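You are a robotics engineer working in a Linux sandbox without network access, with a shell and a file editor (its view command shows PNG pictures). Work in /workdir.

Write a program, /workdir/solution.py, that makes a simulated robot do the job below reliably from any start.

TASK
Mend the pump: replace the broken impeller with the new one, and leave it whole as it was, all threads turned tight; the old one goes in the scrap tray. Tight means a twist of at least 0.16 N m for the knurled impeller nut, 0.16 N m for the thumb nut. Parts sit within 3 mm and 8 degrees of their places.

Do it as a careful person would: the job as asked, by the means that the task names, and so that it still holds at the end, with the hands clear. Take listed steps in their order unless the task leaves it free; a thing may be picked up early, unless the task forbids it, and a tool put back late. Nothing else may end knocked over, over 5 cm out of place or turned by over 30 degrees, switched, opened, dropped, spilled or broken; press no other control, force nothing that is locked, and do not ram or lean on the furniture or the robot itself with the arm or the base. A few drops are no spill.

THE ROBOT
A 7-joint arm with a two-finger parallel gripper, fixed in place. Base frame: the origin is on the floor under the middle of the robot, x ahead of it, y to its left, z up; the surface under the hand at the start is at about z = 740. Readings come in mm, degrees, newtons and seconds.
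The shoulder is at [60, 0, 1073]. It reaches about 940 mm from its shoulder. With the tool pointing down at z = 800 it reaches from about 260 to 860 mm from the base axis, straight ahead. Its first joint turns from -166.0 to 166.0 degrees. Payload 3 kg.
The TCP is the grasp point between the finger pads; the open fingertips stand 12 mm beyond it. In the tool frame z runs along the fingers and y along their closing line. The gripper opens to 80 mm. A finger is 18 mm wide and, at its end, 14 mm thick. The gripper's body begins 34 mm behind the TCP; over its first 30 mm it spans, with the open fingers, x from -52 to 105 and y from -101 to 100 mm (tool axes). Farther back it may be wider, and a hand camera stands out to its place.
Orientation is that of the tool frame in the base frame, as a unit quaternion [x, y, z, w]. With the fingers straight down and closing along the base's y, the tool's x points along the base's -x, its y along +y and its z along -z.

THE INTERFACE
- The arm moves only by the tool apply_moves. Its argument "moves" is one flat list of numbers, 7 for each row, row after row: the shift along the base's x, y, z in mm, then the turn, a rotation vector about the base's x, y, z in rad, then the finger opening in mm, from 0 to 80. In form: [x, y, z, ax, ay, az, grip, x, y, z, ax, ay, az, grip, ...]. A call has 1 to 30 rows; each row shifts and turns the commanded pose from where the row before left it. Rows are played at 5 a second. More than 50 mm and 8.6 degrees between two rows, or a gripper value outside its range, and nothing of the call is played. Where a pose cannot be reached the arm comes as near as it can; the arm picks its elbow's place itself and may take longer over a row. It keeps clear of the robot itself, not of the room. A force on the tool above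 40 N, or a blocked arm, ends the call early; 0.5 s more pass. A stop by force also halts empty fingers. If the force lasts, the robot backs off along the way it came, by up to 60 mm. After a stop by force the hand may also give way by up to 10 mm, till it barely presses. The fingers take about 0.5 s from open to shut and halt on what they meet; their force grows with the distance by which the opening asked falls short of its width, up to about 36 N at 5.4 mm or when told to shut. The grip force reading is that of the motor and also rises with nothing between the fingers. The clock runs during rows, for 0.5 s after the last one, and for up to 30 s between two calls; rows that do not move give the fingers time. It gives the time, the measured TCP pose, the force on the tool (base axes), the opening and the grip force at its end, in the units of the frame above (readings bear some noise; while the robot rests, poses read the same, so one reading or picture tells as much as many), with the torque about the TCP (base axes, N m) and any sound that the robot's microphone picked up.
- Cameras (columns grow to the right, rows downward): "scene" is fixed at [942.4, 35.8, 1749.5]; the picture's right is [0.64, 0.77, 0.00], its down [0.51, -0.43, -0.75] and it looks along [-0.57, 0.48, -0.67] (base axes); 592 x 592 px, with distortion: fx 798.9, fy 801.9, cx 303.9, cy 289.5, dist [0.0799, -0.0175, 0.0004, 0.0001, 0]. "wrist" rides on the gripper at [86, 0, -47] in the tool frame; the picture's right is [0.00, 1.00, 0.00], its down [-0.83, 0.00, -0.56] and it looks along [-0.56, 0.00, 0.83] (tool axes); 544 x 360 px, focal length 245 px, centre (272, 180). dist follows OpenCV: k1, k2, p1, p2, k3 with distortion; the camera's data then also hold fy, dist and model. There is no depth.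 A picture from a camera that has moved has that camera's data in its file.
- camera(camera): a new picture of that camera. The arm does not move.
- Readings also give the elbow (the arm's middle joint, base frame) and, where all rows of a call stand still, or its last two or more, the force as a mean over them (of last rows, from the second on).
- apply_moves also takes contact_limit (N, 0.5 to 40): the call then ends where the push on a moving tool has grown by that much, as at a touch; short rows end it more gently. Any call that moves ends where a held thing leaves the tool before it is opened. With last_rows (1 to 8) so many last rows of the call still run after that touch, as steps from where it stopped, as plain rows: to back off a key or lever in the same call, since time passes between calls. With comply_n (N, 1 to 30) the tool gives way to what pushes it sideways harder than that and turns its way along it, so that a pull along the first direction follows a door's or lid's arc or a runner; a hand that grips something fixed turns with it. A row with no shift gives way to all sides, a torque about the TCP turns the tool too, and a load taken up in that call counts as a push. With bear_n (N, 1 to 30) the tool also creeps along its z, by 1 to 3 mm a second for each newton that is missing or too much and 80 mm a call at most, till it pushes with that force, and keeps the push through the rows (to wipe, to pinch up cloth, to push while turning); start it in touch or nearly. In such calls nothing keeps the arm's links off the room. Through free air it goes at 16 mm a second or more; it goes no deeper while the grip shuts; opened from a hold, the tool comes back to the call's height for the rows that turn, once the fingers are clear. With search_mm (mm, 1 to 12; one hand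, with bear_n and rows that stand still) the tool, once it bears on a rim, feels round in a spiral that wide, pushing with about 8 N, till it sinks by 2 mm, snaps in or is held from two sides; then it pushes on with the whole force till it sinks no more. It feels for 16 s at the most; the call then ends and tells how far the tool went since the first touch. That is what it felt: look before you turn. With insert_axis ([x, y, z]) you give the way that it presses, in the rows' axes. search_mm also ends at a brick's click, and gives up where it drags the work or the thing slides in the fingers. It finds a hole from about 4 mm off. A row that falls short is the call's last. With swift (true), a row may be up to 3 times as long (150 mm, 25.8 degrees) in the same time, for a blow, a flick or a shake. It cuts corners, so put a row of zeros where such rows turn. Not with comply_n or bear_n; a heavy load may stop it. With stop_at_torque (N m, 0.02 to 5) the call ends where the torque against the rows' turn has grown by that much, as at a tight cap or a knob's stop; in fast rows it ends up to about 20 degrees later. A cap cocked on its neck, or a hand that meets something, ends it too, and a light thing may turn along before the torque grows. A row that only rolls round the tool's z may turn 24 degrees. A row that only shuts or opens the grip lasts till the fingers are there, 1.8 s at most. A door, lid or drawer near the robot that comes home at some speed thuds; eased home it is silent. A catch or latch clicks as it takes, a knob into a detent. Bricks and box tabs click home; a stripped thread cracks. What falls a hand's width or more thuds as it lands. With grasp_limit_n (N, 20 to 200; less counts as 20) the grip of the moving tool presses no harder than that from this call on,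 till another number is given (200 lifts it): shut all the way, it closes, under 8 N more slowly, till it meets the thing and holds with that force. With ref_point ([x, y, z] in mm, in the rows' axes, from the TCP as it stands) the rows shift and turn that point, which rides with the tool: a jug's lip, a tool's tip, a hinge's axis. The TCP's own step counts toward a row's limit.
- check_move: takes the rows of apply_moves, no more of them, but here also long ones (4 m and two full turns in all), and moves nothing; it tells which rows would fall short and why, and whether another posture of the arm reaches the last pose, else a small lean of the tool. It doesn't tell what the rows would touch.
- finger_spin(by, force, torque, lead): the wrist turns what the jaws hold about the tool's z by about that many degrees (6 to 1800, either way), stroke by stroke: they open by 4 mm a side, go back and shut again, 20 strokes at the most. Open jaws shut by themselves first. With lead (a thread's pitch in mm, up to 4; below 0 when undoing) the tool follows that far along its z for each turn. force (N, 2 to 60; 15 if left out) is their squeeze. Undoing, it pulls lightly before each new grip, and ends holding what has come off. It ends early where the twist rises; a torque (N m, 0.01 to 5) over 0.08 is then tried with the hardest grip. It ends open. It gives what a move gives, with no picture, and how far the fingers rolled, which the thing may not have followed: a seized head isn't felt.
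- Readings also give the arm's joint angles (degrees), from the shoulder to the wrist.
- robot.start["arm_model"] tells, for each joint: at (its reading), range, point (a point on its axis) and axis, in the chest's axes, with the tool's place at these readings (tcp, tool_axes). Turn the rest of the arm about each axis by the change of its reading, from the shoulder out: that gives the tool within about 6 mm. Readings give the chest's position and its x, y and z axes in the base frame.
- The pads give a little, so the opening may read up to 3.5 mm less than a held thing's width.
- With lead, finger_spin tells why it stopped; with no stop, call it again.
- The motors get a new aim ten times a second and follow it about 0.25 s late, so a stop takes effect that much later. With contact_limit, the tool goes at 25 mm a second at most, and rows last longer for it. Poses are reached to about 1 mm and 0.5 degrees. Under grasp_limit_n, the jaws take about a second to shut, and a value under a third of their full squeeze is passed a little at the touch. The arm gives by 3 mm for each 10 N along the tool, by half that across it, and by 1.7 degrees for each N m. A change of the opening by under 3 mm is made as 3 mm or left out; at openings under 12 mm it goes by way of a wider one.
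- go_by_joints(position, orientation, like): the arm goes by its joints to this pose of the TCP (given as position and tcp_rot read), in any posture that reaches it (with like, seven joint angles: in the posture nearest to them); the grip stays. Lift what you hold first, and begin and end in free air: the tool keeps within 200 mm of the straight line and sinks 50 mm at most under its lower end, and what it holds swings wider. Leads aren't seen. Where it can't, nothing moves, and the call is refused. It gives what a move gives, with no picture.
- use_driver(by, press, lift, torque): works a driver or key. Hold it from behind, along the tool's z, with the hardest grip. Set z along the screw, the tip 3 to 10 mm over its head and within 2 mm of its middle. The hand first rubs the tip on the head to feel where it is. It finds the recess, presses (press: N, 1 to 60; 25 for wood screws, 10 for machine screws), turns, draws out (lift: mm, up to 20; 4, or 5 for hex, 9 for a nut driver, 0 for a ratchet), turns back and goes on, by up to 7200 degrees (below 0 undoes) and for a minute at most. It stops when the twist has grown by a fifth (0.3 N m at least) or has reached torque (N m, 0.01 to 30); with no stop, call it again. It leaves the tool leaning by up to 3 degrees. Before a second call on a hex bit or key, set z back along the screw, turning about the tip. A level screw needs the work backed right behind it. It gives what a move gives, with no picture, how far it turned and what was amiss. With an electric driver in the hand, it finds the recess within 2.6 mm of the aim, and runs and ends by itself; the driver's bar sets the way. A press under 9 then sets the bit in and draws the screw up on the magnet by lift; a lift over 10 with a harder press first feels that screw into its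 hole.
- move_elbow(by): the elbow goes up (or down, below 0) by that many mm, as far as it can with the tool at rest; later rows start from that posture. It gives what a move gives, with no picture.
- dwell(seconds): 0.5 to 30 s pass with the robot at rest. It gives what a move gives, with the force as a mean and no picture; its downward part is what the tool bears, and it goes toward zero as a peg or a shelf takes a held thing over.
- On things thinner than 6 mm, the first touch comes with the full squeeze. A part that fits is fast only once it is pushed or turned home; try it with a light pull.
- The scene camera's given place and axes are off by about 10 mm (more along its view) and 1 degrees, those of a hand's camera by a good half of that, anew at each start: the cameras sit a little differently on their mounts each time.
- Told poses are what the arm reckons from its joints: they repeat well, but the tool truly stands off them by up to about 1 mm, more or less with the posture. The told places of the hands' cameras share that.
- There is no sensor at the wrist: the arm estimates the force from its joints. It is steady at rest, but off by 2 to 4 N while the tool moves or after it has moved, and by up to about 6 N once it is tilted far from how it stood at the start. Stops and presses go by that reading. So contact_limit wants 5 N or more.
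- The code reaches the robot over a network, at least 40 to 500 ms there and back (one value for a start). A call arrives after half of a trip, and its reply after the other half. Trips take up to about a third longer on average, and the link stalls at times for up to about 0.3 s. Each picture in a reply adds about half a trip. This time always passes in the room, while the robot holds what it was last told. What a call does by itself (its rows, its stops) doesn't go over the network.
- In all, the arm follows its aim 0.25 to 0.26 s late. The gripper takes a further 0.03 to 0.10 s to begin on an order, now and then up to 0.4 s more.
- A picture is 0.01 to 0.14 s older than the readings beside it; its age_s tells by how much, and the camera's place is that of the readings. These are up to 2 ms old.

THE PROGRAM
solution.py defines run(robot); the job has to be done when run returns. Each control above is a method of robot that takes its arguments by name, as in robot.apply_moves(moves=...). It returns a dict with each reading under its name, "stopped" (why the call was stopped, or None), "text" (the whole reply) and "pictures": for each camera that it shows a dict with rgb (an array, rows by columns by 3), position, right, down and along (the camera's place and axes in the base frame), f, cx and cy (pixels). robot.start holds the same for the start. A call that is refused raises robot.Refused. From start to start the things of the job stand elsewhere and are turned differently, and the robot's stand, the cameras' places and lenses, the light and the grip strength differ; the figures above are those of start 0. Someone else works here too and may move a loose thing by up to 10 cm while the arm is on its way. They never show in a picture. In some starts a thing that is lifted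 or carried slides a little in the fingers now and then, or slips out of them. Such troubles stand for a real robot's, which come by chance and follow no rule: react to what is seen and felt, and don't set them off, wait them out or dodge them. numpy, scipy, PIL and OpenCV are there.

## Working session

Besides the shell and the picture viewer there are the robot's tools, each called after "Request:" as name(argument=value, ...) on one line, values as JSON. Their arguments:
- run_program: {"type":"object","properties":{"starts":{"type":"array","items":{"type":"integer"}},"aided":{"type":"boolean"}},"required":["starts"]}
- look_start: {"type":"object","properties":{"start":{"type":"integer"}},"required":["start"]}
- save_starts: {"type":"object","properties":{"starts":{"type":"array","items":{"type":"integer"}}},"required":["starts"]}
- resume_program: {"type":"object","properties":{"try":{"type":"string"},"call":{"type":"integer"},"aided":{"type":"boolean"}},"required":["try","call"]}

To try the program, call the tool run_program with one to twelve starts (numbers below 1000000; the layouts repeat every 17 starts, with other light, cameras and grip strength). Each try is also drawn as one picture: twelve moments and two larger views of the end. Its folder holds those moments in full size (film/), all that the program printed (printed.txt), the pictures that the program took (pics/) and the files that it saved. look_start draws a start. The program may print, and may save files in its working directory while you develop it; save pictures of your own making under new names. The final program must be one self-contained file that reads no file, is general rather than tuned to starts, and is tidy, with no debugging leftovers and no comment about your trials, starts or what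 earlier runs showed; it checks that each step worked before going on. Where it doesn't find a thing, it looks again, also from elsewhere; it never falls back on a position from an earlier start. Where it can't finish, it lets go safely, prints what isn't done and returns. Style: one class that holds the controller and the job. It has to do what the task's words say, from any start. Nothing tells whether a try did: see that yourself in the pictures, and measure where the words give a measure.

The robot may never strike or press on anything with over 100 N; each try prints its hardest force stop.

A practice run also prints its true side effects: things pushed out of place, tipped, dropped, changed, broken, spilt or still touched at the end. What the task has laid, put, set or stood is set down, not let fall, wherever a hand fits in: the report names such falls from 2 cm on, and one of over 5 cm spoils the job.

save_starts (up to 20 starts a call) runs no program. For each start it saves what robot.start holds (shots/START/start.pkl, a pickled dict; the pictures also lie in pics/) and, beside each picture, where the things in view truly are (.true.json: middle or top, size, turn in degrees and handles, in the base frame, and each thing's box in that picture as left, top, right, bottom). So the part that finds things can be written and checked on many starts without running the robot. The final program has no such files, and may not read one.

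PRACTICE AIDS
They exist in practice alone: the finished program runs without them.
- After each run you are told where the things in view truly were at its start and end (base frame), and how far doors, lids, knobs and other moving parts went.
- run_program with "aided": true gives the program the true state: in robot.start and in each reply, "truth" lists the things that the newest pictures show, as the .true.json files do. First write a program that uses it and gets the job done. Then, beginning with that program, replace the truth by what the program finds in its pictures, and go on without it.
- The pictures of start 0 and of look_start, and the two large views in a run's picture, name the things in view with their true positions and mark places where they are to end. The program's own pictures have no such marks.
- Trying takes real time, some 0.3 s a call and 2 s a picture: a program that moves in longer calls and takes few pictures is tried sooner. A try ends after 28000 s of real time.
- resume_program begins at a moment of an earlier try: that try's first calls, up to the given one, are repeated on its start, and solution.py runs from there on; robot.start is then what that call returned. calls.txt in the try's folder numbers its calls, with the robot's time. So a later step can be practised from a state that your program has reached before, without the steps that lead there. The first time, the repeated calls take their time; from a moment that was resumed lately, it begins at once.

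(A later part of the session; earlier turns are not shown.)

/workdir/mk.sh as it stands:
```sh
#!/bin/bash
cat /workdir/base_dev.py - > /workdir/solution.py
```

Request:
resume_program(try="003_start0", call=17, aided=true)

```text
start 0: the program ran to its end; ended at 294 s after 54 calls; force stops 0; side effects: none; picture: runs/004_start0/film.png
truly, at the start (base frame, mm): new impeller middle [315.0, 517.0, 753.0], turned 45.0 degrees; suction plate middle [200.0, 665.0, 815.0], turned 0.0 degrees; strainer cage middle [200.0, 665.0, 831.0], turned 0.0 degrees; thumb nut middle [200.0, 719.0, 845.0], turned 0.0 degrees; thumb nut middle [153.0, 638.0, 845.0], turned 0.0 degrees; thumb nut middle [247.0, 638.0, 845.0], turned 0.0 degrees; scrap top [395.0, 687.0, 744.0], turned -63.0 degrees
truly, at the end (base frame, mm): new impeller middle [315.0, 517.0, 753.0], turned 45.0 degrees; suction plate middle [200.0, 665.0, 815.0], turned 0.0 degrees; strainer cage middle [200.0, 665.0, 831.0], turned 0.0 degrees; knurled impeller nut middle [200.0, 665.0, 821.0], turned 0.0 degrees; thumb nut middle [200.0, 719.0, 845.0], turned 0.0 degrees; thumb nut middle [116.0, 611.0, 751.0], turned 51.0 degrees; thumb nut middle [247.0, 638.0, 845.0], turned 0.0 degrees; scrap top [395.0, 687.0, 744.0], turned -63.0 degrees; scrap tray middle [395.0, 687.0, 755.0], turned -63.0 degrees; leaflet middle [288.0, 994.0, 873.0], turned -8.0 degrees
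1.3] T=[-0.11, -0.25, -0.02] w=34.0 gf=0.0 j7=-20.3 stop=None pics=[]
[fwd] t=274.1 p=[140.3, 609.0, 886.4] yaw=-25.8 F=[-0.7, -1.1, 0.6] T=[0.03, -0.17, -0.06] w=0.0 gf=27.9 j7=-208.8 stop=None pics=[]
    thumb nut [200.0, 719.0, 845.0] [25.0, 25.0, 14.0] 0.0 0 [838.0, 852.0]
    thumb nut [116.0, 611.0, 751.0] [25.0, 25.0, 14.0] 51.0 21 [738.0, 764.0]
    thumb nut [247.0, 638.0, 845.0] [25.0, 25.0, 14.0] 0.0 0 [838.0, 852.0]
[back] t=276.7 p=[139.9, 608.6, 886.5] yaw=141.9 F=[0.6, 0.4, 2.4] T=[-0.14, -0.05, -0.07] w=34.0 gf=0.0 j7=-21.0 stop=None pics=[]
[fwd] t=279.5 p=[140.6, 608.5, 886.9] yaw=-25.6 F=[-0.4, 0.2, 0.4] T=[-0.14, -0.02, -0.04] w=0.0 gf=28.0 j7=-208.9 stop=None pics=[]
    thumb nut [200.0, 719.0, 845.0] [25.0, 25.0, 14.0] 0.0 0 [838.0, 852.0]
    thumb nut [116.0, 611.0, 751.0] [25.0, 25.0, 14.0] 51.0 21 [738.0, 764.0]
    thumb nut [247.0, 638.0, 845.0] [25.0, 25.0, 14.0] 0.0 0 [838.0, 852.0]
[back] t=282.1 p=[141.0, 608.3, 886.5] yaw=141.8 F=[-0.6, -1.1, -1.9] T=[0.05, -0.15, -0.02] w=34.0 gf=0.0 j7=-20.1 stop=None pics=[]
[fwd] t=284.8 p=[139.7, 608.7, 887.6] yaw=-25.4 F=[-1.4, -0.4, 0.5] T=[0.0, -0.16, -0.01] w=0.0 gf=28.2 j7=-209.1 stop=None pics=[]
    thumb nut [200.0, 719.0, 845.0] [25.0, 25.0, 14.0] 0.0 0 [838.0, 852.0]
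    thumb nut [116.0, 611.0, 751.0] [25.0, 25.0, 14.0] 51.0 21 [738.0, 764.0]
    thumb nut [247.0, 638.0, 845.0] [25.0, 25.0, 14.0] 0.0 0 [838.0, 852.0]
[back] t=287.4 p=[140.1, 608.8, 888.2] yaw=142.1 F=[-1.2, 0.5, 0.3] T=[-0.15, -0.09, 0.03] w=34.0 gf=0.1 j7=-21.2 stop=None pics=[]
[fwd] t=290.1 p=[140.5, 608.7, 889.1] yaw=-25.6 F=[-1.7, -0.8, 1.1] T=[0.02, -0.21, -0.02] w=0.0 gf=28.5 j7=-209.0 stop=None pics=[]
    thumb nut [200.0, 719.0, 845.0] [25.0, 25.0, 14.0] 0.0 0 [838.0, 852.0]
    thumb nut [116.0, 611.0, 751.0] [25.0, 25.0, 14.0] 51.0 21 [738.0, 764.0]
    thumb nut [247.0, 638.0, 845.0] [25.0, 25.0, 14.0] 0.0 0 [838.0, 852.0]
[pull] t=291.1 p=[140.6, 608.8, 891.7] yaw=-26.1 F=[-1.7, -1.7, 1.9] T=[0.17, -0.24, -0.01] w=0.0 gf=28.2 j7=-208.7 stop=None pics=[]
[go] t=293.3 p=[140.0, 609.5, 912.1] yaw=-26.1 F=[-0.1, -2.2, 1.3] T=[0.1, 0.05, -0.05] w=0.0 gf=28.3 j7=-208.7 stop=None pics=[]
    knurled impeller nut [200.0, 665.0, 821.0] [23.0, 23.0, 14.0] 0.0 0 [814.0, 828.0]
    thumb nut [200.0, 719.0, 845.0] [25.0, 25.0, 14.0] 0.0 0 [838.0, 852.0]
    thumb nut [116.0, 611.0, 751.0] [25.0, 25.0, 14.0] 51.0 21 [738.0, 764.0]
    thumb nut [247.0, 638.0, 845.0] [25.0, 25.0, 14.0] 0.0 0 [838.0, 852.0]
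```

```bash
cat /workdir/runs/003_start0/calls.txt
```

```text
1 3.2 s apply_moves
2 3.3 s camera
3 4.6 s apply_moves
4 4.8 s camera
5 5.9 s apply_moves
6 6.0 s camera
7 7.5 s apply_moves
8 7.7 s camera
9 7.9 s camera
10 9.0 s apply_moves
11 9.1 s camera
12 40.5 s finger_spin
13 113.8 s finger_spin
14 185.6 s finger_spin
15 185.7 s camera
16 187.2 s apply_moves
17 187.3 s camera
```

```bash
cd /workdir && head -50 runs/004_start0/printed.txt
```

```text
[go] t=189.2 p=[153.5, 637.8, 903.6] yaw=-30.6 F=[0.1, -0.7, 1.8] T=[-0.02, -0.1, -0.02] w=24.1 gf=35.5 j7=-208.6 stop=None pics=[]
[go] t=190.0 p=[153.2, 638.1, 903.7] yaw=-30.6 F=[0.0, -0.7, 1.7] T=[0.0, -0.09, -0.07] w=24.1 gf=35.6 j7=-208.6 stop=None pics=[]
[go] t=190.8 p=[153.2, 638.1, 903.6] yaw=-30.6 F=[0.0, -0.5, 1.6] T=[-0.02, -0.08, -0.06] w=24.1 gf=36.0 j7=-208.6 stop=None pics=[]
[go] t=197.5 p=[149.7, 629.7, 896.9] yaw=-29.3 F=[-0.2, 1.1, 0.6] T=[-0.15, -0.13, -0.1] w=24.1 gf=35.7 j7=-208.6 stop=None pics=[]
[go] t=204.1 p=[146.3, 622.5, 891.2] yaw=-28.2 F=[0.7, -0.6, -1.6] T=[-0.1, 0.06, 0.03] w=24.1 gf=35.0 j7=-208.6 stop=None pics=[]
[go] t=210.8 p=[140.6, 613.9, 884.6] yaw=-26.5 F=[-0.1, 0.9, -0.3] T=[-0.13, -0.02, 0.01] w=24.1 gf=35.2 j7=-208.8 stop=None pics=[]
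[go] t=215.8 p=[138.2, 609.0, 879.9] yaw=-25.5 F=[-0.2, -0.7, 0.9] T=[-0.05, 0.02, -0.02] w=24.1 gf=35.2 j7=-209.0 stop=None pics=[]
time_s: 215.8
position: [138.2, 609.0, 879.9]
tcp_rot: [0.22, 0.975, 0.018, 0.015]
force: [-0.2, -0.7, 0.9]
ft_torque: [-0.05, 0.02, -0.02]
gripper_width: 24.1
grasp_force: 35.2
joint angles: [17.0, 87.3, 90.1, 108.6, -90.0, 89.1, -209.0]
elbow: [337.8, 170.9, 1088.0]
joints allow a turn about the tool's z of: [320.0, 0.0]
chest position: [0.1, -0.0, 1073.1]
chest axes: [[1.0, 0.0, 0.0], [0.0, 1.0, 0.0], [0.0, 0.0, 1.0]]
[rows] t=216.9 p=[138.2, 609.0, 879.9] yaw=-25.5 F=[-0.2, -0.7, 0.9] T=[-0.04, 0.0, -0.04] w=24.1 gf=35.5 j7=-209.0 stop=None pics=[]
[jaws] t=217.9 p=[137.4, 608.1, 879.9] yaw=-25.5 F=[-0.9, -0.9, 1.0] T=[0.0, -0.15, 0.05] w=39.9 gf=0.0 j7=-208.6 stop=None pics=[]
[go] t=218.8 p=[137.4, 608.1, 879.9] yaw=-25.5 F=[-0.7, -0.7, 0.9] T=[-0.02, -0.13, 0.05] w=39.9 gf=0.1 j7=-208.6 stop=None pics=[]
    knurled impeller nut [200.0, 665.0, 821.0] [23.0, 23.0, 14.0] 0.0 0 [814.0, 828.0]
    thumb nut [200.0, 719.0, 845.0] [25.0, 25.0, 14.0] 0.0 0 [838.0, 852.0]
    thumb nut [116.0, 611.0, 751.0] [25.0, 25.0, 14.0] 51.0 21 [738.0, 764.0]
    thumb nut [247.0, 638.0, 845.0] [25.0, 25.0, 14.0] 0.0 0 [838.0, 852.0]
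[rows] t=219.8 p=[137.9, 608.7, 880.1] yaw=-25.5 F=[-2.0, -0.3, 1.7] T=[-0.17, -0.28, 0.01] w=39.9 gf=0.1 j7=-208.7 stop=None pics=[]
[rows] t=220.6 p=[137.8, 608.5, 880.2] yaw=-25.5 F=[-1.4, 0.1, 1.4] T=[-0.13, -0.23, 0.02] w=39.9 gf=0.1 j7=-208.7 stop=None pics=[]
[rows] t=221.5 p=[137.8, 608.5, 880.1] yaw=-25.5 F=[-1.2, 0.1, 1.4] T=[-0.13, -0.2, 0.02] w=39.9 gf=0.1 j7=-208.7 stop=None pics=[]
[rows] t=222.3 p=[139.2, 608.8, 879.6] yaw=-25.5 F=[-1.6, -0.4, 1.0] T=[-0.05, -0.08, 0.02] w=39.9 gf=0.1 j7=-208.9 stop=None pics=[]
[rows] t=223.2 p=[139.2, 608.8, 879.7] yaw=-25.5 F=[-1.6, -0.6, 1.0] T=[-0.06, -0.07, 0.01] w=39.9 gf=0.1 j7=-208.8 stop=None pics=[]
[rows] t=224.8 p=[138.8, 609.2, 879.9] yaw=-25.5 F=[-0.6, 0.5, 0.4] T=[-0.14, -0.09, -0.07] w=39.9 gf=0.1 j7=-208.9 stop=None pics=[]
[rows] t=226.4 p=[139.5, 608.5, 879.7] yaw=-25.5 F=[-1.9, 0.6, 0.4] T=[-0.18, -0.2, -0.06] w=39.9 gf=0.1 j7=-208.9 stop=None pics=[]
[rows] t=227.2 p=[139.2, 608.6, 879.7] yaw=-25.5 F=[-0.7, 0.3, 1.1] T=[-0.04, -0.06, -0.05] w=39.9 gf=0.0 j7=-208.9 stop=None pics=[]
[rows] t=228.8 p=[138.2, 609.1, 880.4] yaw=-25.5 F=[-0.8, -0.1, 0.8] T=[0.02, -0.07, 0.03] w=39.9 gf=0.1 j7=-208.8 stop=None pics=[]
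[rows] t=229.8 p=[138.3, 609.3, 880.4] yaw=-25.5 F=[0.3, -1.1, 0.8] T=[0.09, 0.1, 0.0] w=39.9 gf=0.0 j7=-208.8 stop=None pics=[]
[rows] t=230.8 p=[137.8, 609.9, 880.2] yaw=-25.5 F=[0.3, -1.6, 1.2] T=[0.03, 0.04, -0.04] w=39.9 gf=0.0 j7=-208.7 stop=None pics=[]
[rows] t=231.8 p=[137.8, 609.9, 880.2] yaw=-25.5 F=[0.4, -1.7, 1.1] T=[0.0, 0.02, -0.03] w=39.9 gf=0.0 j7=-208.7 stop=None pics=[]
[rows] t=232.8 p=[137.8, 609.9, 880.2] yaw=-25.5 F=[0.4, -1.8, 1.3] T=[0.04, 0.04, -0.05] w=39.9 gf=0.1 j7=-208.7 stop=None pics=[]
[rows] t=233.8 p=[137.8, 609.9, 880.2] yaw=-25.5 F=[0.3, -1.7, 1.2] T=[0.0, 0.02, -0.03] w=39.9 gf=0.1 j7=-208.7 stop=None pics=[]
[rows] t=234.8 p=[137.5, 609.7, 881.2] yaw=-25.5 F=[0.0, -2.0, 1.2] T=[0.17, -0.02, 0.11] w=39.9 gf=0.0 j7=-208.7 stop=None pics=[]
[rows] t=235.8 p=[137.5, 609.7, 881.1] yaw=-25.5 F=[0.0, -2.0, 1.3] T=[0.17, -0.02, 0.14] w=39.9 gf=0.1 j7=-208.7 stop=None pics=[]
[go] t=237.4 p=[140.3, 608.8, 881.3] yaw=-25.5 F=[-1.3, 0.1, 2.4] T=[-0.18, -0.09, 0.01] w=39.9 gf=0.1 j7=-209.0 stop=None pics=[]
[go] t=238.2 p=[140.4, 608.8, 881.3] yaw=-25.5 F=[-1.4, 0.4, 2.6] T=[-0.22, -0.14, 0.02] w=39.9 gf=0.1 j7=-209.0 stop=None pics=[]
[go] t=239.1 p=[140.4, 608.8, 881.3] yaw=-25.5 F=[-1.4, 0.4, 2.5] T=[-0.23, -0.16, 0.05] w=39.9 gf=0.0 j7=-209.0 stop=None pics=[]
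[go] t=240.4 p=[140.4, 608.8, 881.3] yaw=-26.0 F=[-1.1, -0.3, 1.4] T=[0.06, -0.09, 0.02] w=34.0 gf=0.0 j7=-208.5 stop=None pics=[]
[fwd] t=241.9 p=[140.4, 608.8, 881.3] yaw=-26.0 F=[-1.2, -0.2, 1.5] T=[0.05, -0.1, 0.01] w=0.0 gf=27.8 j7=-208.5 stop=None pics=[]
    thumb nut [200.0, 719.0, 845.0] [25.0, 25.0, 14.0] 0.0 0 [838.0, 852.0]
    thumb nut [116.0, 611.0, 751.0] [25.0, 25.0, 14.0] 51.0 21 [738.0, 764.0]
    thumb nut [247.0, 638.0, 845.0] [25.0, 25.0, 14.0] 0.0 0 [838.0, 852.0]
```

```bash
cd /workdir && cat > base_dev.py <<'E'
import numpy as np, cv2, pickle
from scipy.spatial.transform import Rotation as Rot

def down(yaw):
    return Rot.from_euler('z', yaw, degrees=True) * Rot.from_quat([0, 1, 0, 0])

class Dev:
    def __init__(s, robot):
        s.r = robot; s.grip = 80.0; s.take(robot.start); s.sync()
        if robot.start.get('gripper_width', 80) < 79: s.grip = robot.start['gripper_width'] if robot.start['grasp_force'] < 5 else 0
    def sync(s):
        s.c = s.p.copy(); s.cR = s.R; s.cy = s.yaw()
    def take(s, rep, tag=None):
        s.rep = rep
        if 'position' in rep:
            s.p = np.array(rep['position'], float); s.R = Rot.from_quat(rep['tcp_rot']); s.j = rep['joint angles']
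        if tag:
            z = s.R.apply([0,0,1])
            print(f"[{tag}] t={rep.get('time_s')} p={rep.get('position')} yaw={s.yaw():.1f} tilt={np.degrees(z[:2]).round(1)} F={rep.get('force')} T={rep.get('ft_torque')} w={rep.get('gripper_width')} gf={rep.get('grasp_force')} j3={s.j[2]} j7={s.j[6]}", rep.get('stopped') or '', rep.get('sound') or '')
        return rep
    def yaw(s):
        x = s.R.apply([1, 0, 0]); y = np.degrees(np.arctan2(-x[1], -x[0]))
        ref = np.degrees(np.arctan2(s.p[1], s.p[0] - 60)) - s.j[6]
        return y + 360 * round((ref - y) / 360)
    def rows(s, rows, tag='rows', **kw):
        s.grip = rows[-1][6]
        rep = s.take(s.r.apply_moves(moves=[float(v) for r in rows for v in r], **kw), tag)
        if rep['stopped'] or 'bear_n' in kw or 'comply_n' in kw: s.sync()
        else:
            for r in rows:
                s.c = s.c + r[:3]; s.cR = Rot.from_rotvec(r[3:6]) * s.cR; s.cy += np.degrees(r[5])
        return rep
    def go(s, p=None, yaw=None, grip=None, step=40, tag='go', **kw):
        if grip is not None: s.grip = grip
        p = s.c if p is None else np.array(p, float)
        yaw = s.cy if yaw is None else yaw
        rv = (down(s.cy) * s.cR.inv()).as_rotvec() + [0, 0, np.radians(yaw - s.cy)]; d = p - s.c
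        n = int(max(1, np.ceil(np.linalg.norm(d) / step), np.ceil(np.degrees(np.linalg.norm(rv)) / 8)))
        row = list(d / n) + list(rv / n) + [s.grip]
        while n:
            k = min(n, 30); n -= k
            s.rows([row] * k, tag, **kw)
            if s.rep['stopped']: break
        return s.rep
    def jaws(s, g, **kw):
        return s.rows([[0, 0, 0, 0, 0, 0, g]], 'jaws', **kw)
    def look(s, name, cam='wrist'):
        rep = s.r.camera(camera=cam); pic = rep['pictures'][cam]; s.rep['truth'] = rep.get('truth', [])
        pickle.dump(dict(pic=pic, p=s.p, q=s.R.as_quat(), truth=rep.get('truth'), w=s.rep.get('gripper_width')), open(name + '.pkl', 'wb'))
        cv2.imwrite(name + '.png', pic['rgb'][..., ::-1])
        return rep
    def spin(s, **kw):
        rep = s.take(s.r.finger_spin(**kw), 'spin'); print(rep['text'].split('chest axes')[1]); s.grip = rep['gripper_width'] if rep['grasp_force'] < 5 else 0
        s.sync()
        return rep
    def truth(s, name=''):
        for t in s.rep.get('truth', []):
            if name in t['name']: print('   ', t['name'], t.get('centre'), t['size'], t['yaw'], t.get('tilt'), t.get('foot_top_z'))
    def turn(s, deg, dz=0, grip=None, per=24):
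        n = int(np.ceil(abs(deg) / per - 1e-6)); g = s.grip if grip is None else grip
        return [[0, 0, dz / n, 0, 0, np.radians(deg) / n * 0.999, g]] * n
E
./mk.sh <<'E'

def run(robot):
    d = Dev(robot); d.grip = 0
    d.go([153,638,920], 200); d.go([30, 540, 920], 90); d.go([30,540,775], 90)
    d.go([30,540,745], 90, step=2, contact_limit=6); print(d.rep['text'])
    d.rows([[0,0,0,0,0,0,0]]*2)
    d.jaws(40); d.go([30,540,800], 90); d.look('a1'); d.truth('nut')
    d.go([30,540,900], 90); d.go([246.8,638,900], 30); d.go([246.8,638,853], 30, step=10); d.jaws(34)
    d.look('a2')
    for i in range(13):
        d.rows([[0,0,0,0,0,0,0]] + d.turn(192, 192/360, 0), 'fwd')
        if i >= 9:
            d.rows([[0,0,3,0,0,0,0],[0,0,0,0,0,0,0]], 'pull')
            if d.rep['force'][2] > -4: break
            d.rows([[0,0,-3,0,0,0,0]], 'unpull')
        d.rows([[0,0,0,0,0,0,34]] + d.turn(-192, 0, 34), 'back')
        if i%3==0: d.look('b%d'%i); d.truth('thumb')
    d.go(d.c + [0,0,20], step=5); d.look('a3'); d.truth('nut')
E
```

```text
(no output)
```

Request:
resume_program(try="003_start0", call=16, aided=true)

```text
start 0: the program ran to its end; ended at 279 s after 47 calls; force stops 0; side effects: rw foot is still touched; picture: runs/005_start0/film.png
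truly, at the start (base frame, mm): new impeller middle [315.0, 517.0, 753.0], turned 45.0 degrees; suction plate middle [200.0, 665.0, 815.0], turned 0.0 degrees; strainer cage middle [200.0, 665.0, 831.0], turned 0.0 degrees; thumb nut middle [200.0, 719.0, 845.0], turned 0.0 degrees; thumb nut middle [153.0, 638.0, 845.0], turned 0.0 degrees; thumb nut middle [247.0, 638.0, 845.0], turned 0.0 degrees; scrap top [395.0, 687.0, 744.0], turned -63.0 degrees
truly, at the end (base frame, mm): new impeller middle [315.0, 517.0, 753.0], turned 45.0 degrees; suction plate middle [200.0, 665.0, 815.0], turned 0.0 degrees; strainer cage middle [200.0, 665.0, 831.0], turned 0.0 degrees; knurled impeller nut middle [200.0, 665.0, 821.0], turned 0.0 degrees; thumb nut middle [200.0, 719.0, 845.0], turned 0.0 degrees; thumb nut middle [30.0, 540.0, 747.0], turned 179.0 degrees; thumb nut middle [247.0, 637.0, 874.0], turned 147.0 degrees; scrap top [395.0, 687.0, 744.0], turned -63.0 degrees; scrap tray middle [395.0, 687.0, 755.0], turned -63.0 degrees; leaflet middle [288.0, 994.0, 873.0], turned -8.0 degrees
859.6] yaw=29.4 tilt=[-0.2  0.7] F=[-1.7, 1.9, 0.5] T=[-0.26, -0.16, 0.06] w=33.7 gf=0.0 j3=13.8 j7=51.0  
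[fwd] t=255.3 p=[246.0, 638.1, 859.9] yaw=221.9 tilt=[ 0.2 -0.3] F=[-1.2, 1.8, -0.7] T=[0.12, -0.04, 0.01] w=23.8 gf=36.5 j3=46.5 j7=-124.1  
[back] t=258.0 p=[247.3, 637.2, 860.5] yaw=29.3 tilt=[0.2 0.4] F=[-0.6, 0.2, 0.3] T=[-0.08, -0.03, -0.09] w=33.7 gf=0.1 j3=13.2 j7=51.3  
[fwd] t=260.6 p=[246.1, 638.4, 861.2] yaw=221.9 tilt=[ 0.2 -0.4] F=[-1.9, 3.6, 1.2] T=[-0.22, -0.06, 0.08] w=23.8 gf=36.2 j3=46.4 j7=-124.4  
[pull] t=261.7 p=[246.1, 638.4, 861.2] yaw=221.9 tilt=[ 0.  -0.4] F=[-1.1, 5.7, -5.1] T=[-0.07, -0.04, 0.08] w=23.8 gf=35.6 j3=46.5 j7=-124.5  
[unpull] t=262.5 p=[246.1, 638.4, 861.2] yaw=221.9 tilt=[ 0.  -0.4] F=[-1.7, 3.4, 1.0] T=[-0.14, 0.0, 0.13] w=23.8 gf=36.2 j3=46.4 j7=-124.5  
[back] t=265.2 p=[246.4, 637.9, 860.7] yaw=29.7 tilt=[-0.2  0.3] F=[-1.6, -1.6, -0.1] T=[0.05, -0.3, 0.01] w=34.0 gf=0.0 j3=13.4 j7=50.6  
    thumb nut [200.0, 719.0, 845.0] [25.0, 25.0, 14.0] 0.0 0 [838.0, 852.0]
    thumb nut [30.0, 540.0, 747.0] [25.0, 25.0, 14.0] 179.0 0 [740.0, 754.0]
    thumb nut [247.0, 638.0, 850.0] [25.0, 25.0, 14.0] 123.0 0 [843.0, 857.0]
[fwd] t=268.1 p=[246.3, 638.6, 861.4] yaw=221.8 tilt=[ 0.2 -0.3] F=[0.5, 5.8, 0.1] T=[-0.06, -0.04, 0.01] w=24.1 gf=35.9 j3=46.2 j7=-124.2  
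[pull] t=269.1 p=[246.3, 638.6, 861.4] yaw=221.8 tilt=[ 0.2 -0.3] F=[0.7, 8.0, -5.8] T=[0.01, -0.07, 0.02] w=24.1 gf=36.3 j3=46.2 j7=-124.3  
[unpull] t=270.0 p=[246.3, 638.6, 861.4] yaw=221.8 tilt=[ 0.3 -0.1] F=[0.5, 6.2, 0.2] T=[-0.06, -0.04, 0.0] w=24.1 gf=36.2 j3=46.2 j7=-124.3  
[back] t=273.1 p=[247.5, 637.3, 862.4] yaw=29.3 tilt=[-0.   0.1] F=[-1.7, -0.6, -0.3] T=[0.03, -0.21, -0.04] w=34.0 gf=0.2 j3=13.0 j7=50.8  
[fwd] t=275.8 p=[246.2, 637.9, 863.0] yaw=221.9 tilt=[-0.1 -0.3] F=[-2.6, 3.0, 0.5] T=[-0.11, -0.08, -0.05] w=23.8 gf=36.4 j3=46.3 j7=-124.9  
[pull] t=276.9 p=[246.3, 637.6, 864.9] yaw=221.9 tilt=[-0.2 -0.3] F=[-2.6, 3.9, -1.2] T=[-0.26, -0.24, 0.06] w=23.8 gf=35.6 j3=46.5 j7=-124.9  
[go] t=278.3 p=[246.7, 637.6, 885.8] yaw=221.7 tilt=[-0.2 -0.4] F=[-2.1, 0.6, -0.9] T=[-0.23, -0.19, 0.12] w=23.8 gf=36.2 j3=47.8 j7=-125.4  
    knurled impeller nut [200.0, 665.0, 821.0] [23.0, 23.0, 14.0] 0.0 0 [814.0, 828.0]
    thumb nut [200.0, 719.0, 845.0] [25.0, 25.0, 14.0] 0.0 0 [838.0, 852.0]
    thumb nut [30.0, 540.0, 747.0] [25.0, 25.0, 14.0] 179.0 0 [740.0, 754.0]
    thumb nut [247.0, 637.0, 874.0] [25.0, 25.0, 14.0] 147.0 0 [867.0, 881.0]
```

```bash
cat /workdir/runs/005_start0/printed.txt
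```

```text
[go] t=190.5 p=[152.8, 638.1, 920.1] yaw=200.5 tilt=[-0.6  0.1] F=[-0.2, 0.8, -0.8] T=[-0.27, -0.01, -0.05] w=24.1 gf=35.8 j3=45.7 j7=-100.1  
[go] t=193.9 p=[29.4, 540.7, 920.0] yaw=90.0 tilt=[ 0.7 -0.1] F=[1.1, -1.1, -1.7] T=[0.06, 0.12, 0.09] w=24.1 gf=35.6 j3=35.7 j7=12.7  
[go] t=195.3 p=[29.1, 539.5, 774.8] yaw=90.2 tilt=[0.3 0. ] F=[-0.8, -0.5, 2.6] T=[-0.05, 0.01, -0.06] w=24.1 gf=35.4 j3=23.6 j7=24.6  
[go] t=198.2 p=[29.6, 540.2, 758.3] yaw=90.2 tilt=[ 0.3 -0.2] F=[0.1, -0.8, 2.6] T=[0.01, 0.04, 0.1] w=24.1 gf=35.6 j3=22.0 j7=25.6 stopped in row 11: the force on the tool changed by as much as was asked; the commanded pose now lies on the row's line, as far along as the tool got 
time_s: 198.2
position: [29.6, 540.2, 758.3]
tcp_rot: [0.708, -0.706, 0.003, -0.001]
force: [0.1, -0.8, 2.6]
ft_torque: [0.01, 0.04, 0.1]
gripper_width: 24.1
grasp_force: 35.6
joint angles: [68.0, 35.7, 22.0, 124.9, -32.0, 25.0, 25.6]
elbow: [124.0, 240.1, 1284.9]
joints allow a turn about the tool's z of: [130.0, -250.0]
chest position: [0.1, -0.0, 1073.1]
chest axes: [[1.0, 0.0, 0.0], [0.0, 1.0, 0.0], [0.0, 0.0, 1.0]]
stopped in row 11: the force on the tool changed by as much as was asked; the commanded pose now lies on the row's line, as far along as the tool got
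[rows] t=199.3 p=[29.6, 540.2, 758.3] yaw=90.2 tilt=[ 0.3 -0.2] F=[-0.1, -0.4, 1.9] T=[-0.01, 0.01, 0.08] w=24.1 gf=35.1 j3=22.0 j7=25.6  
[jaws] t=200.3 p=[29.6, 540.2, 758.3] yaw=90.2 tilt=[ 0.3 -0.2] F=[0.0, -0.6, 1.9] T=[0.01, 0.01, 0.1] w=39.9 gf=0.1 j3=22.0 j7=25.6  
[go] t=201.4 p=[29.8, 539.4, 800.0] yaw=90.1 tilt=[-0.1  0.2] F=[-1.5, 0.1, -1.0] T=[-0.09, -0.1, -0.03] w=39.9 gf=0.1 j3=26.5 j7=22.4  
    thumb nut [200.0, 719.0, 845.0] [25.0, 25.0, 14.0] 0.0 0 [838.0, 852.0]
    thumb nut [30.0, 540.0, 747.0] [25.0, 25.0, 14.0] 179.0 0 [740.0, 754.0]
    thumb nut [247.0, 638.0, 845.0] [25.0, 25.0, 14.0] 0.0 0 [838.0, 852.0]
[go] t=202.9 p=[30.0, 539.0, 900.2] yaw=90.1 tilt=[-0.1  0.2] F=[2.2, 0.9, -0.8] T=[-0.16, 0.15, 0.02] w=39.9 gf=0.1 j3=36.2 j7=13.8  
[go] t=205.2 p=[245.7, 637.6, 900.2] yaw=29.8 tilt=[-0.   0.5] F=[0.0, 1.4, 1.7] T=[-0.26, 0.12, -0.11] w=39.9 gf=0.0 j3=18.2 j7=51.7  
[go] t=206.9 p=[246.6, 637.5, 853.3] yaw=29.9 tilt=[-0.   0.5] F=[-1.2, 0.7, 2.4] T=[-0.16, -0.15, -0.01] w=39.9 gf=0.2 j3=16.9 j7=52.6  
[jaws] t=207.7 p=[246.6, 637.5, 853.4] yaw=29.9 tilt=[-0.   0.5] F=[-1.2, 0.7, 2.7] T=[-0.13, -0.17, 0.0] w=34.0 gf=0.1 j3=16.9 j7=52.6  
[fwd] t=210.5 p=[246.2, 638.5, 853.9] yaw=222.2 tilt=[ 0.3 -0.1] F=[0.0, 5.8, 0.3] T=[-0.07, 0.02, 0.05] w=23.8 gf=36.1 j3=48.5 j7=-122.8  
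[back] t=213.4 p=[247.1, 637.5, 853.8] yaw=29.2 tilt=[-0.4  0.4] F=[-0.3, -1.0, 0.3] T=[-0.12, -0.08, 0.0] w=33.7 gf=0.1 j3=15.6 j7=52.1  
    thumb nut [200.0, 719.0, 845.0] [25.0, 25.0, 14.0] 0.0 0 [838.0, 852.0]
    thumb nut [30.0, 540.0, 747.0] [25.0, 25.0, 14.0] 179.0 0 [740.0, 754.0]
    thumb nut [247.0, 638.0, 845.0] [25.0, 25.0, 14.0] -169.0 0 [838.0, 852.0]
[fwd] t=216.3 p=[246.1, 638.2, 855.1] yaw=221.9 tilt=[-0.1 -0. ] F=[-1.5, 2.2, -0.2] T=[-0.08, 0.04, 0.02] w=23.4 gf=35.6 j3=47.7 j7=-123.3  
[back] t=218.9 p=[246.1, 637.7, 855.2] yaw=29.5 tilt=[-0.3  0.3] F=[0.4, -2.2, -0.2] T=[0.05, 0.03, -0.02] w=33.7 gf=0.0 j3=16.1 j7=52.2  
[fwd] t=221.6 p=[246.6, 638.4, 855.5] yaw=221.8 tilt=[ 0.2 -0.2] F=[-0.4, 4.5, 1.6] T=[0.09, -0.19, 0.03] w=23.8 gf=36.2 j3=47.9 j7=-123.1  
[back] t=224.8 p=[246.7, 637.2, 855.3] yaw=29.5 tilt=[-0.2  0.3] F=[-0.4, 0.3, 0.4] T=[-0.14, 0.0, 0.0] w=34.0 gf=0.0 j3=15.0 j7=51.7  
[fwd] t=227.4 p=[246.3, 638.6, 855.9] yaw=222.1 tilt=[ 0.4 -0.1] F=[-2.3, 5.7, 1.6] T=[-0.09, -0.21, 0.02] w=23.8 gf=36.3 j3=47.3 j7=-123.5  
[back] t=230.6 p=[246.9, 637.5, 856.9] yaw=29.9 tilt=[-0.   0.6] F=[-0.1, 0.3, 2.5] T=[-0.06, -0.13, -0.01] w=34.0 gf=0.1 j3=14.4 j7=51.0  
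    thumb nut [200.0, 719.0, 845.0] [25.0, 25.0, 14.0] 0.0 0 [838.0, 852.0]
    thumb nut [30.0, 540.0, 747.0] [25.0, 25.0, 14.0] 179.0 0 [740.0, 754.0]
    thumb nut [247.0, 638.0, 847.0] [25.0, 25.0, 14.0] 50.0 0 [840.0, 854.0]
[fwd] t=233.5 p=[246.1, 638.1, 857.2] yaw=221.8 tilt=[ 0.1 -0.2] F=[-2.5, 2.3, -0.5] T=[-0.11, -0.18, 0.08] w=23.8 gf=35.4 j3=46.9 j7=-123.6  
[back] t=236.1 p=[246.4, 637.8, 856.8] yaw=29.4 tilt=[-0.3  0.2] F=[0.7, 0.2, 1.6] T=[-0.06, -0.01, 0.03] w=33.7 gf=0.0 j3=13.8 j7=51.1  
[fwd] t=238.8 p=[246.2, 638.2, 857.5] yaw=221.8 tilt=[ 0.1 -0.1] F=[-4.4, 2.5, 0.7] T=[-0.13, -0.31, 0.1] w=23.8 gf=36.2 j3=46.5 j7=-123.9  
[back] t=241.4 p=[246.9, 637.9, 857.7] yaw=29.3 tilt=[0.1 0.3] F=[-1.0, -2.1, 1.6] T=[0.19, 0.01, -0.09] w=33.7 gf=0.1 j3=14.6 j7=51.8  
[fwd] t=244.1 p=[246.2, 638.2, 858.7] yaw=221.9 tilt=[ 0.1 -0.3] F=[-3.5, 3.2, -0.3] T=[-0.13, -0.23, -0.01] w=24.1 gf=36.3 j3=47.2 j7=-123.8  
[back] t=246.7 p=[246.5, 637.1, 858.4] yaw=29.3 tilt=[-0.2  0.3] F=[-1.5, -0.3, 0.5] T=[0.06, -0.23, -0.04] w=34.0 gf=0.0 j3=14.2 j7=51.3  
    thumb nut [200.0, 719.0, 845.0] [25.0, 25.0, 14.0] 0.0 0 [838.0, 852.0]
    thumb nut [30.0, 540.0, 747.0] [25.0, 25.0, 14.0] 179.0 0 [740.0, 754.0]
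    thumb nut [247.0, 638.0, 849.0] [25.0, 25.0, 14.0] -94.0 0 [842.0, 856.0]
[fwd] t=249.6 p=[246.5, 638.4, 859.1] yaw=221.9 tilt=[ 0.1 -0.3] F=[0.2, 2.6, 1.1] T=[0.04, -0.07, 0.02] w=23.8 gf=36.0 j3=46.8 j7=-124.0  
[back] t=252.7 p=[247.0, 637.9, 859.6] yaw=29.4 tilt=[-0.2  0.7] F=[-1.7, 1.9, 0.5] T=[-0.26, -0.16, 0.06] w=33.7 gf=0.0 j3=13.8 j7=51.0  
[fwd] t=255.3 p=[246.0, 638.1, 859.9] yaw=221.9 tilt=[ 0.2 -0.3] F=[-1.2, 1.8, -0.7] T=[0.12, -0.04, 0.01] w=23.8 gf=36.5 j3=46.5 j7=-124.1  
[back] t=258.0 p=[247.3, 637.2, 860.5] yaw=29.3 tilt=[0.2 0.4] F=[-0.6, 0.2, 0.3] T=[-0.08, -0.03, -0.09] w=33.7 gf=0.1 j3=13.2 j7=51.3  
[fwd] t=260.6 p=[246.1, 638.4, 861.2] yaw=221.9 tilt=[ 0.2 -0.4] F=[-1.9, 3.6, 1.2] T=[-0.22, -0.06, 0.08] w=23.8 gf=36.2 j3=46.4 j7=-124.4  
[pull] t=261.7 p=[246.1, 638.4, 861.2] yaw=221.9 tilt=[ 0.  -0.4] F=[-1.1, 5.7, -5.1] T=[-0.07, -0.04, 0.08] w=23.8 gf=35.6 j3=46.5 j7=-124.5  
[unpull] t=262.5 p=[246.1, 638.4, 861.2] yaw=221.9 tilt=[ 0.  -0.4] F=[-1.7, 3.4, 1.0] T=[-0.14, 0.0, 0.13] w=23.8 gf=36.2 j3=46.4 j7=-124.5  
[back] t=265.2 p=[246.4, 637.9, 860.7] yaw=29.7 tilt=[-0.2  0.3] F=[-1.6, -1.6, -0.1] T=[0.05, -0.3, 0.01] w=34.0 gf=0.0 j3=13.4 j7=50.6  
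    thumb nut [200.0, 719.0, 845.0] [25.0, 25.0, 14.0] 0.0 0 [838.0, 852.0]
    thumb nut [30.0, 540.0, 747.0] [25.0, 25.0, 14.0] 179.0 0 [740.0, 754.0]
    thumb nut [247.0, 638.0, 850.0] [25.0, 25.0, 14.0] 123.0 0 [843.0, 857.0]
[fwd] t=268.1 p=[246.3, 638.6, 861.4] yaw=221.8 tilt=[ 0.2 -0.3] F=[0.5, 5.8, 0.1] T=[-0.06, -0.04, 0.01] w=24.1 gf=35.9 j3=46.2 j7=-124.2  
[pull] t=269.1 p=[246.3, 638.6, 861.4] yaw=221.8 tilt=[ 0.2 -0.3] F=[0.7, 8.0, -5.8] T=[0.01, -0.07, 0.02] w=24.1 gf=36.3 j3=46.2 j7=-124.3  
[unpull] t=270.0 p=[246.3, 638.6, 861.4] yaw=221.8 tilt=[ 0.3 -0.1] F=[0.5, 6.2, 0.2] T=[-0.06, -0.04, 0.0] w=24.1 gf=36.2 j3=46.2 j7=-124.3  
[back] t=273.1 p=[247.5, 637.3, 862.4] yaw=29.3 tilt=[-0.   0.1] F=[-1.7, -0.6, -0.3] T=[0.03, -0.21, -0.04] w=34.0 gf=0.2 j3=13.0 j7=50.8  
[fwd] t=275.8 p=[246.2, 637.9, 863.0] yaw=221.9 tilt=[-0.1 -0.3] F=[-2.6, 3.0, 0.5] T=[-0.11, -0.08, -0.05] w=23.8 gf=36.4 j3=46.3 j7=-124.9  
[pull] t=276.9 p=[246.3, 637.6, 864.9] yaw=221.9 tilt=[-0.2 -0.3] F=[-2.6, 3.9, -1.2] T=[-0.26, -0.24, 0.06] w=23.8 gf=35.6 j3=46.5 j7=-124.9  
[go] t=278.3 p=[246.7, 637.6, 885.8] yaw=221.7 tilt=[-0.2 -0.4] F=[-2.1, 0.6, -0.9] T=[-0.23, -0.19, 0.12] w=23.8 gf=36.2 j3=47.8 j7=-125.4  
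    knurled impeller nut [200.0, 665.0, 821.0] [23.0, 23.0, 14.0] 0.0 0 [814.0, 828.0]
    thumb nut [200.0, 719.0, 845.0] [25.0, 25.0, 14.0] 0.0 0 [838.0, 852.0]
    thumb nut [30.0, 540.0, 747.0] [25.0, 25.0, 14.0] 179.0 0 [740.0, 754.0]
    thumb nut [247.0, 637.0, 874.0] [25.0, 25.0, 14.0] 147.0 0 [867.0, 881.0]
```

```bash
cd /workdir && cat >> base_dev.py <<'E'
    def unscrew(s, xy, z, op, first=9, lead=1.0):
        s.go([*xy, z + 45], 30, grip=op); s.go([*xy, z], 30, step=10)
        for i in range(18):
            s.rows([[0,0,0,0,0,0,0]] + s.turn(192, lead * 192/360, 0), 'fwd')
            if i >= first:
                z0 = s.p[2]
                s.rows([[0,0,3.5,0,0,0,0],[0,0,0,0,0,0,0]], 'pull')
                if s.p[2] - z0 > 1.7: break
                s.rows([[0,0,-3.5,0,0,0,0]], None)
            s.rows([[0,0,0,0,0,0,op]] + s.turn(-192, 0, op), 'back')
        s.go(s.c + [0,0,25], step=5)
    def park(s, xy, z0, yaw=90, op=40):
        s.go([*s.c[:2], 920]); s.go([*xy, 920], yaw); s.go([*xy, z0], yaw)
        s.go([*xy, z0 - 35], yaw, step=2, contact_limit=6)
        s.jaws(op); s.go([*xy, 900])
E
./mk.sh <<'E'

def run(robot):
    d = Dev(robot); d.grip = 0
    d.park([30, 590], 770)
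    d.unscrew([200, 719], 853, 34)
    d.park([30, 640], 770)
    d.go([200,665,960], 90, grip=50); d.look('a1'); d.truth()
    d.go([200,665,900], 90, grip=50); d.look('a2')
    d.go([200,665,853], 90, step=10); d.look('a3')
    d.jaws(0); d.go([200,665,910], step=3, contact_limit=20); d.look('a4'); d.look('a4s','scene'); d.truth()
    d.go([200,665,950]); d.look('a5s','scene')
    d.park([-100, 640], 800, op=50)
    d.go([-100,640,880]); d.look('a5'); d.truth()
    d.go([200,665,960], 90, grip=60); d.look('a6'); d.truth()
    d.go([200,665,890], 90); d.look('a7'); d.look('a7s','scene')
    d.go([200,665,860], 90); d.look('a8')
E
```

```text
(no output)
```

Request:
resume_program(try="005_start0", call=62, aided=true)

```text
start 0: the program ran to its end; ended at 407 s after 70 calls; force stops 0; side effects: none; picture: runs/006_start0/film.png
truly, at the start (base frame, mm): new impeller middle [315.0, 517.0, 753.0], turned 45.0 degrees; suction plate middle [200.0, 665.0, 815.0], turned 0.0 degrees; strainer cage middle [200.0, 665.0, 831.0], turned 0.0 degrees; thumb nut middle [200.0, 719.0, 845.0], turned 0.0 degrees; thumb nut middle [153.0, 638.0, 845.0], turned 0.0 degrees; thumb nut middle [247.0, 638.0, 845.0], turned 0.0 degrees; scrap top [395.0, 687.0, 744.0], turned -63.0 degrees
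truly, at the end (base frame, mm): new impeller middle [315.0, 517.0, 753.0], turned 45.0 degrees; suction plate middle [200.0, 665.0, 815.0], turned 0.0 degrees; strainer cage middle [-98.0, 642.0, 761.0], turned 0.0 degrees; knurled impeller nut middle [200.0, 665.0, 821.0], turned 0.0 degrees; thumb nut middle [30.0, 641.0, 747.0], turned 18.0 degrees; thumb nut middle [30.0, 540.0, 747.0], turned 179.0 degrees; thumb nut middle [31.0, 590.0, 747.0], turned 15.0 degrees; broken impeller middle [200.0, 665.0, 800.0], turned 0.0 degrees; scrap top [395.0, 687.0, 744.0], turned -63.0 degrees; scrap tray middle [395.0, 687.0, 755.0], turned -63.0 degrees; leaflet middle [288.0, 994.0, 873.0], turned -8.0 degrees
F=[-1.6, 0.8, 3.1] T=[-0.11, -0.19, 0.07] w=33.0 gf=36.1 j3=22.7 j7=29.5 stopped in row 12: the force on the tool changed by as much as was asked; the commanded pose now lies on the row's line, as far along as the tool got 
[jaws] t=399.7 p=[-100.3, 639.1, 783.0] yaw=90.3 tilt=[0.1 0.1] F=[0.1, 0.3, 1.2] T=[-0.15, -0.06, 0.14] w=50.2 gf=0.0 j3=22.6 j7=29.6  
[go] t=400.9 p=[-100.6, 638.8, 899.8] yaw=90.3 tilt=[0.1 0.1] F=[-0.2, 0.1, 0.5] T=[-0.21, -0.11, 0.03] w=50.2 gf=0.1 j3=28.0 j7=26.3  
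[go] t=401.8 p=[-100.8, 639.1, 880.2] yaw=90.3 tilt=[0.2 0.1] F=[-1.6, 0.7, 0.9] T=[-0.14, -0.13, -0.07] w=50.2 gf=0.0 j3=27.2 j7=26.9  
    new impeller [315.0, 517.0, 753.0] [77.0, 78.0, 27.0] 45.0 0 [740.0, 767.0]
    suction plate [200.0, 665.0, 815.0] [128.0, 128.0, 19.0] 0.0 0 [806.0, 825.0]
    strainer cage [-98.0, 642.0, 761.0] [128.0, 128.0, 43.0] 0.0 0 [740.0, 783.0]
    knurled impeller nut [200.0, 665.0, 821.0] [23.0, 23.0, 14.0] 0.0 0 [814.0, 828.0]
    thumb nut [30.0, 641.0, 747.0] [25.0, 25.0, 14.0] 18.0 0 [740.0, 754.0]
    thumb nut [30.0, 540.0, 747.0] [25.0, 25.0, 14.0] 179.0 0 [740.0, 754.0]
    thumb nut [31.0, 590.0, 747.0] [25.0, 25.0, 14.0] 15.0 0 [740.0, 754.0]
    scrap None [119.0, 119.0] -63.0 None None
[go] t=404.2 p=[200.4, 664.1, 960.1] yaw=89.9 tilt=[-0.2 -0.1] F=[-2.7, -0.9, 2.6] T=[-0.01, -0.28, 0.04] w=60.1 gf=0.0 j3=25.4 j7=-3.1  
    new impeller [315.0, 517.0, 753.0] [77.0, 78.0, 27.0] 45.0 0 [740.0, 767.0]
    suction plate [200.0, 665.0, 815.0] [128.0, 128.0, 19.0] 0.0 0 [806.0, 825.0]
    strainer cage [-98.0, 642.0, 761.0] [128.0, 128.0, 43.0] 0.0 0 [740.0, 783.0]
    knurled impeller nut [200.0, 665.0, 821.0] [23.0, 23.0, 14.0] 0.0 0 [814.0, 828.0]
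    thumb nut [30.0, 641.0, 747.0] [25.0, 25.0, 14.0] 18.0 0 [740.0, 754.0]
    thumb nut [30.0, 540.0, 747.0] [25.0, 25.0, 14.0] 179.0 0 [740.0, 754.0]
    thumb nut [31.0, 590.0, 747.0] [25.0, 25.0, 14.0] 15.0 0 [740.0, 754.0]
    broken impeller [200.0, 665.0, 800.0] [77.0, 78.0, 27.0] 0.0 0 [787.0, 814.0]
    scrap None [119.0, 119.0] -63.0 None None
    scrap tray [395.0, 687.0, 755.0] [125.0, 125.0, 30.0] -63.0 0 [740.0, 770.0]
    leaflet [288.0, 994.0, 873.0] [420.0, 193.0, 265.0] -8.0 0 [740.0, 1005.0]
[go] t=405.5 p=[199.6, 664.6, 890.3] yaw=89.9 tilt=[-0.2 -0.1] F=[-1.1, -0.7, 2.9] T=[0.03, -0.01, 0.0] w=60.1 gf=0.0 j3=23.5 j7=-1.2  
[go] t=406.8 p=[200.4, 664.2, 860.0] yaw=89.8 tilt=[-0.2 -0.1] F=[-2.2, 0.4, -1.4] T=[-0.11, -0.28, 0.05] w=60.1 gf=0.1 j3=22.5 j7=-0.5
```

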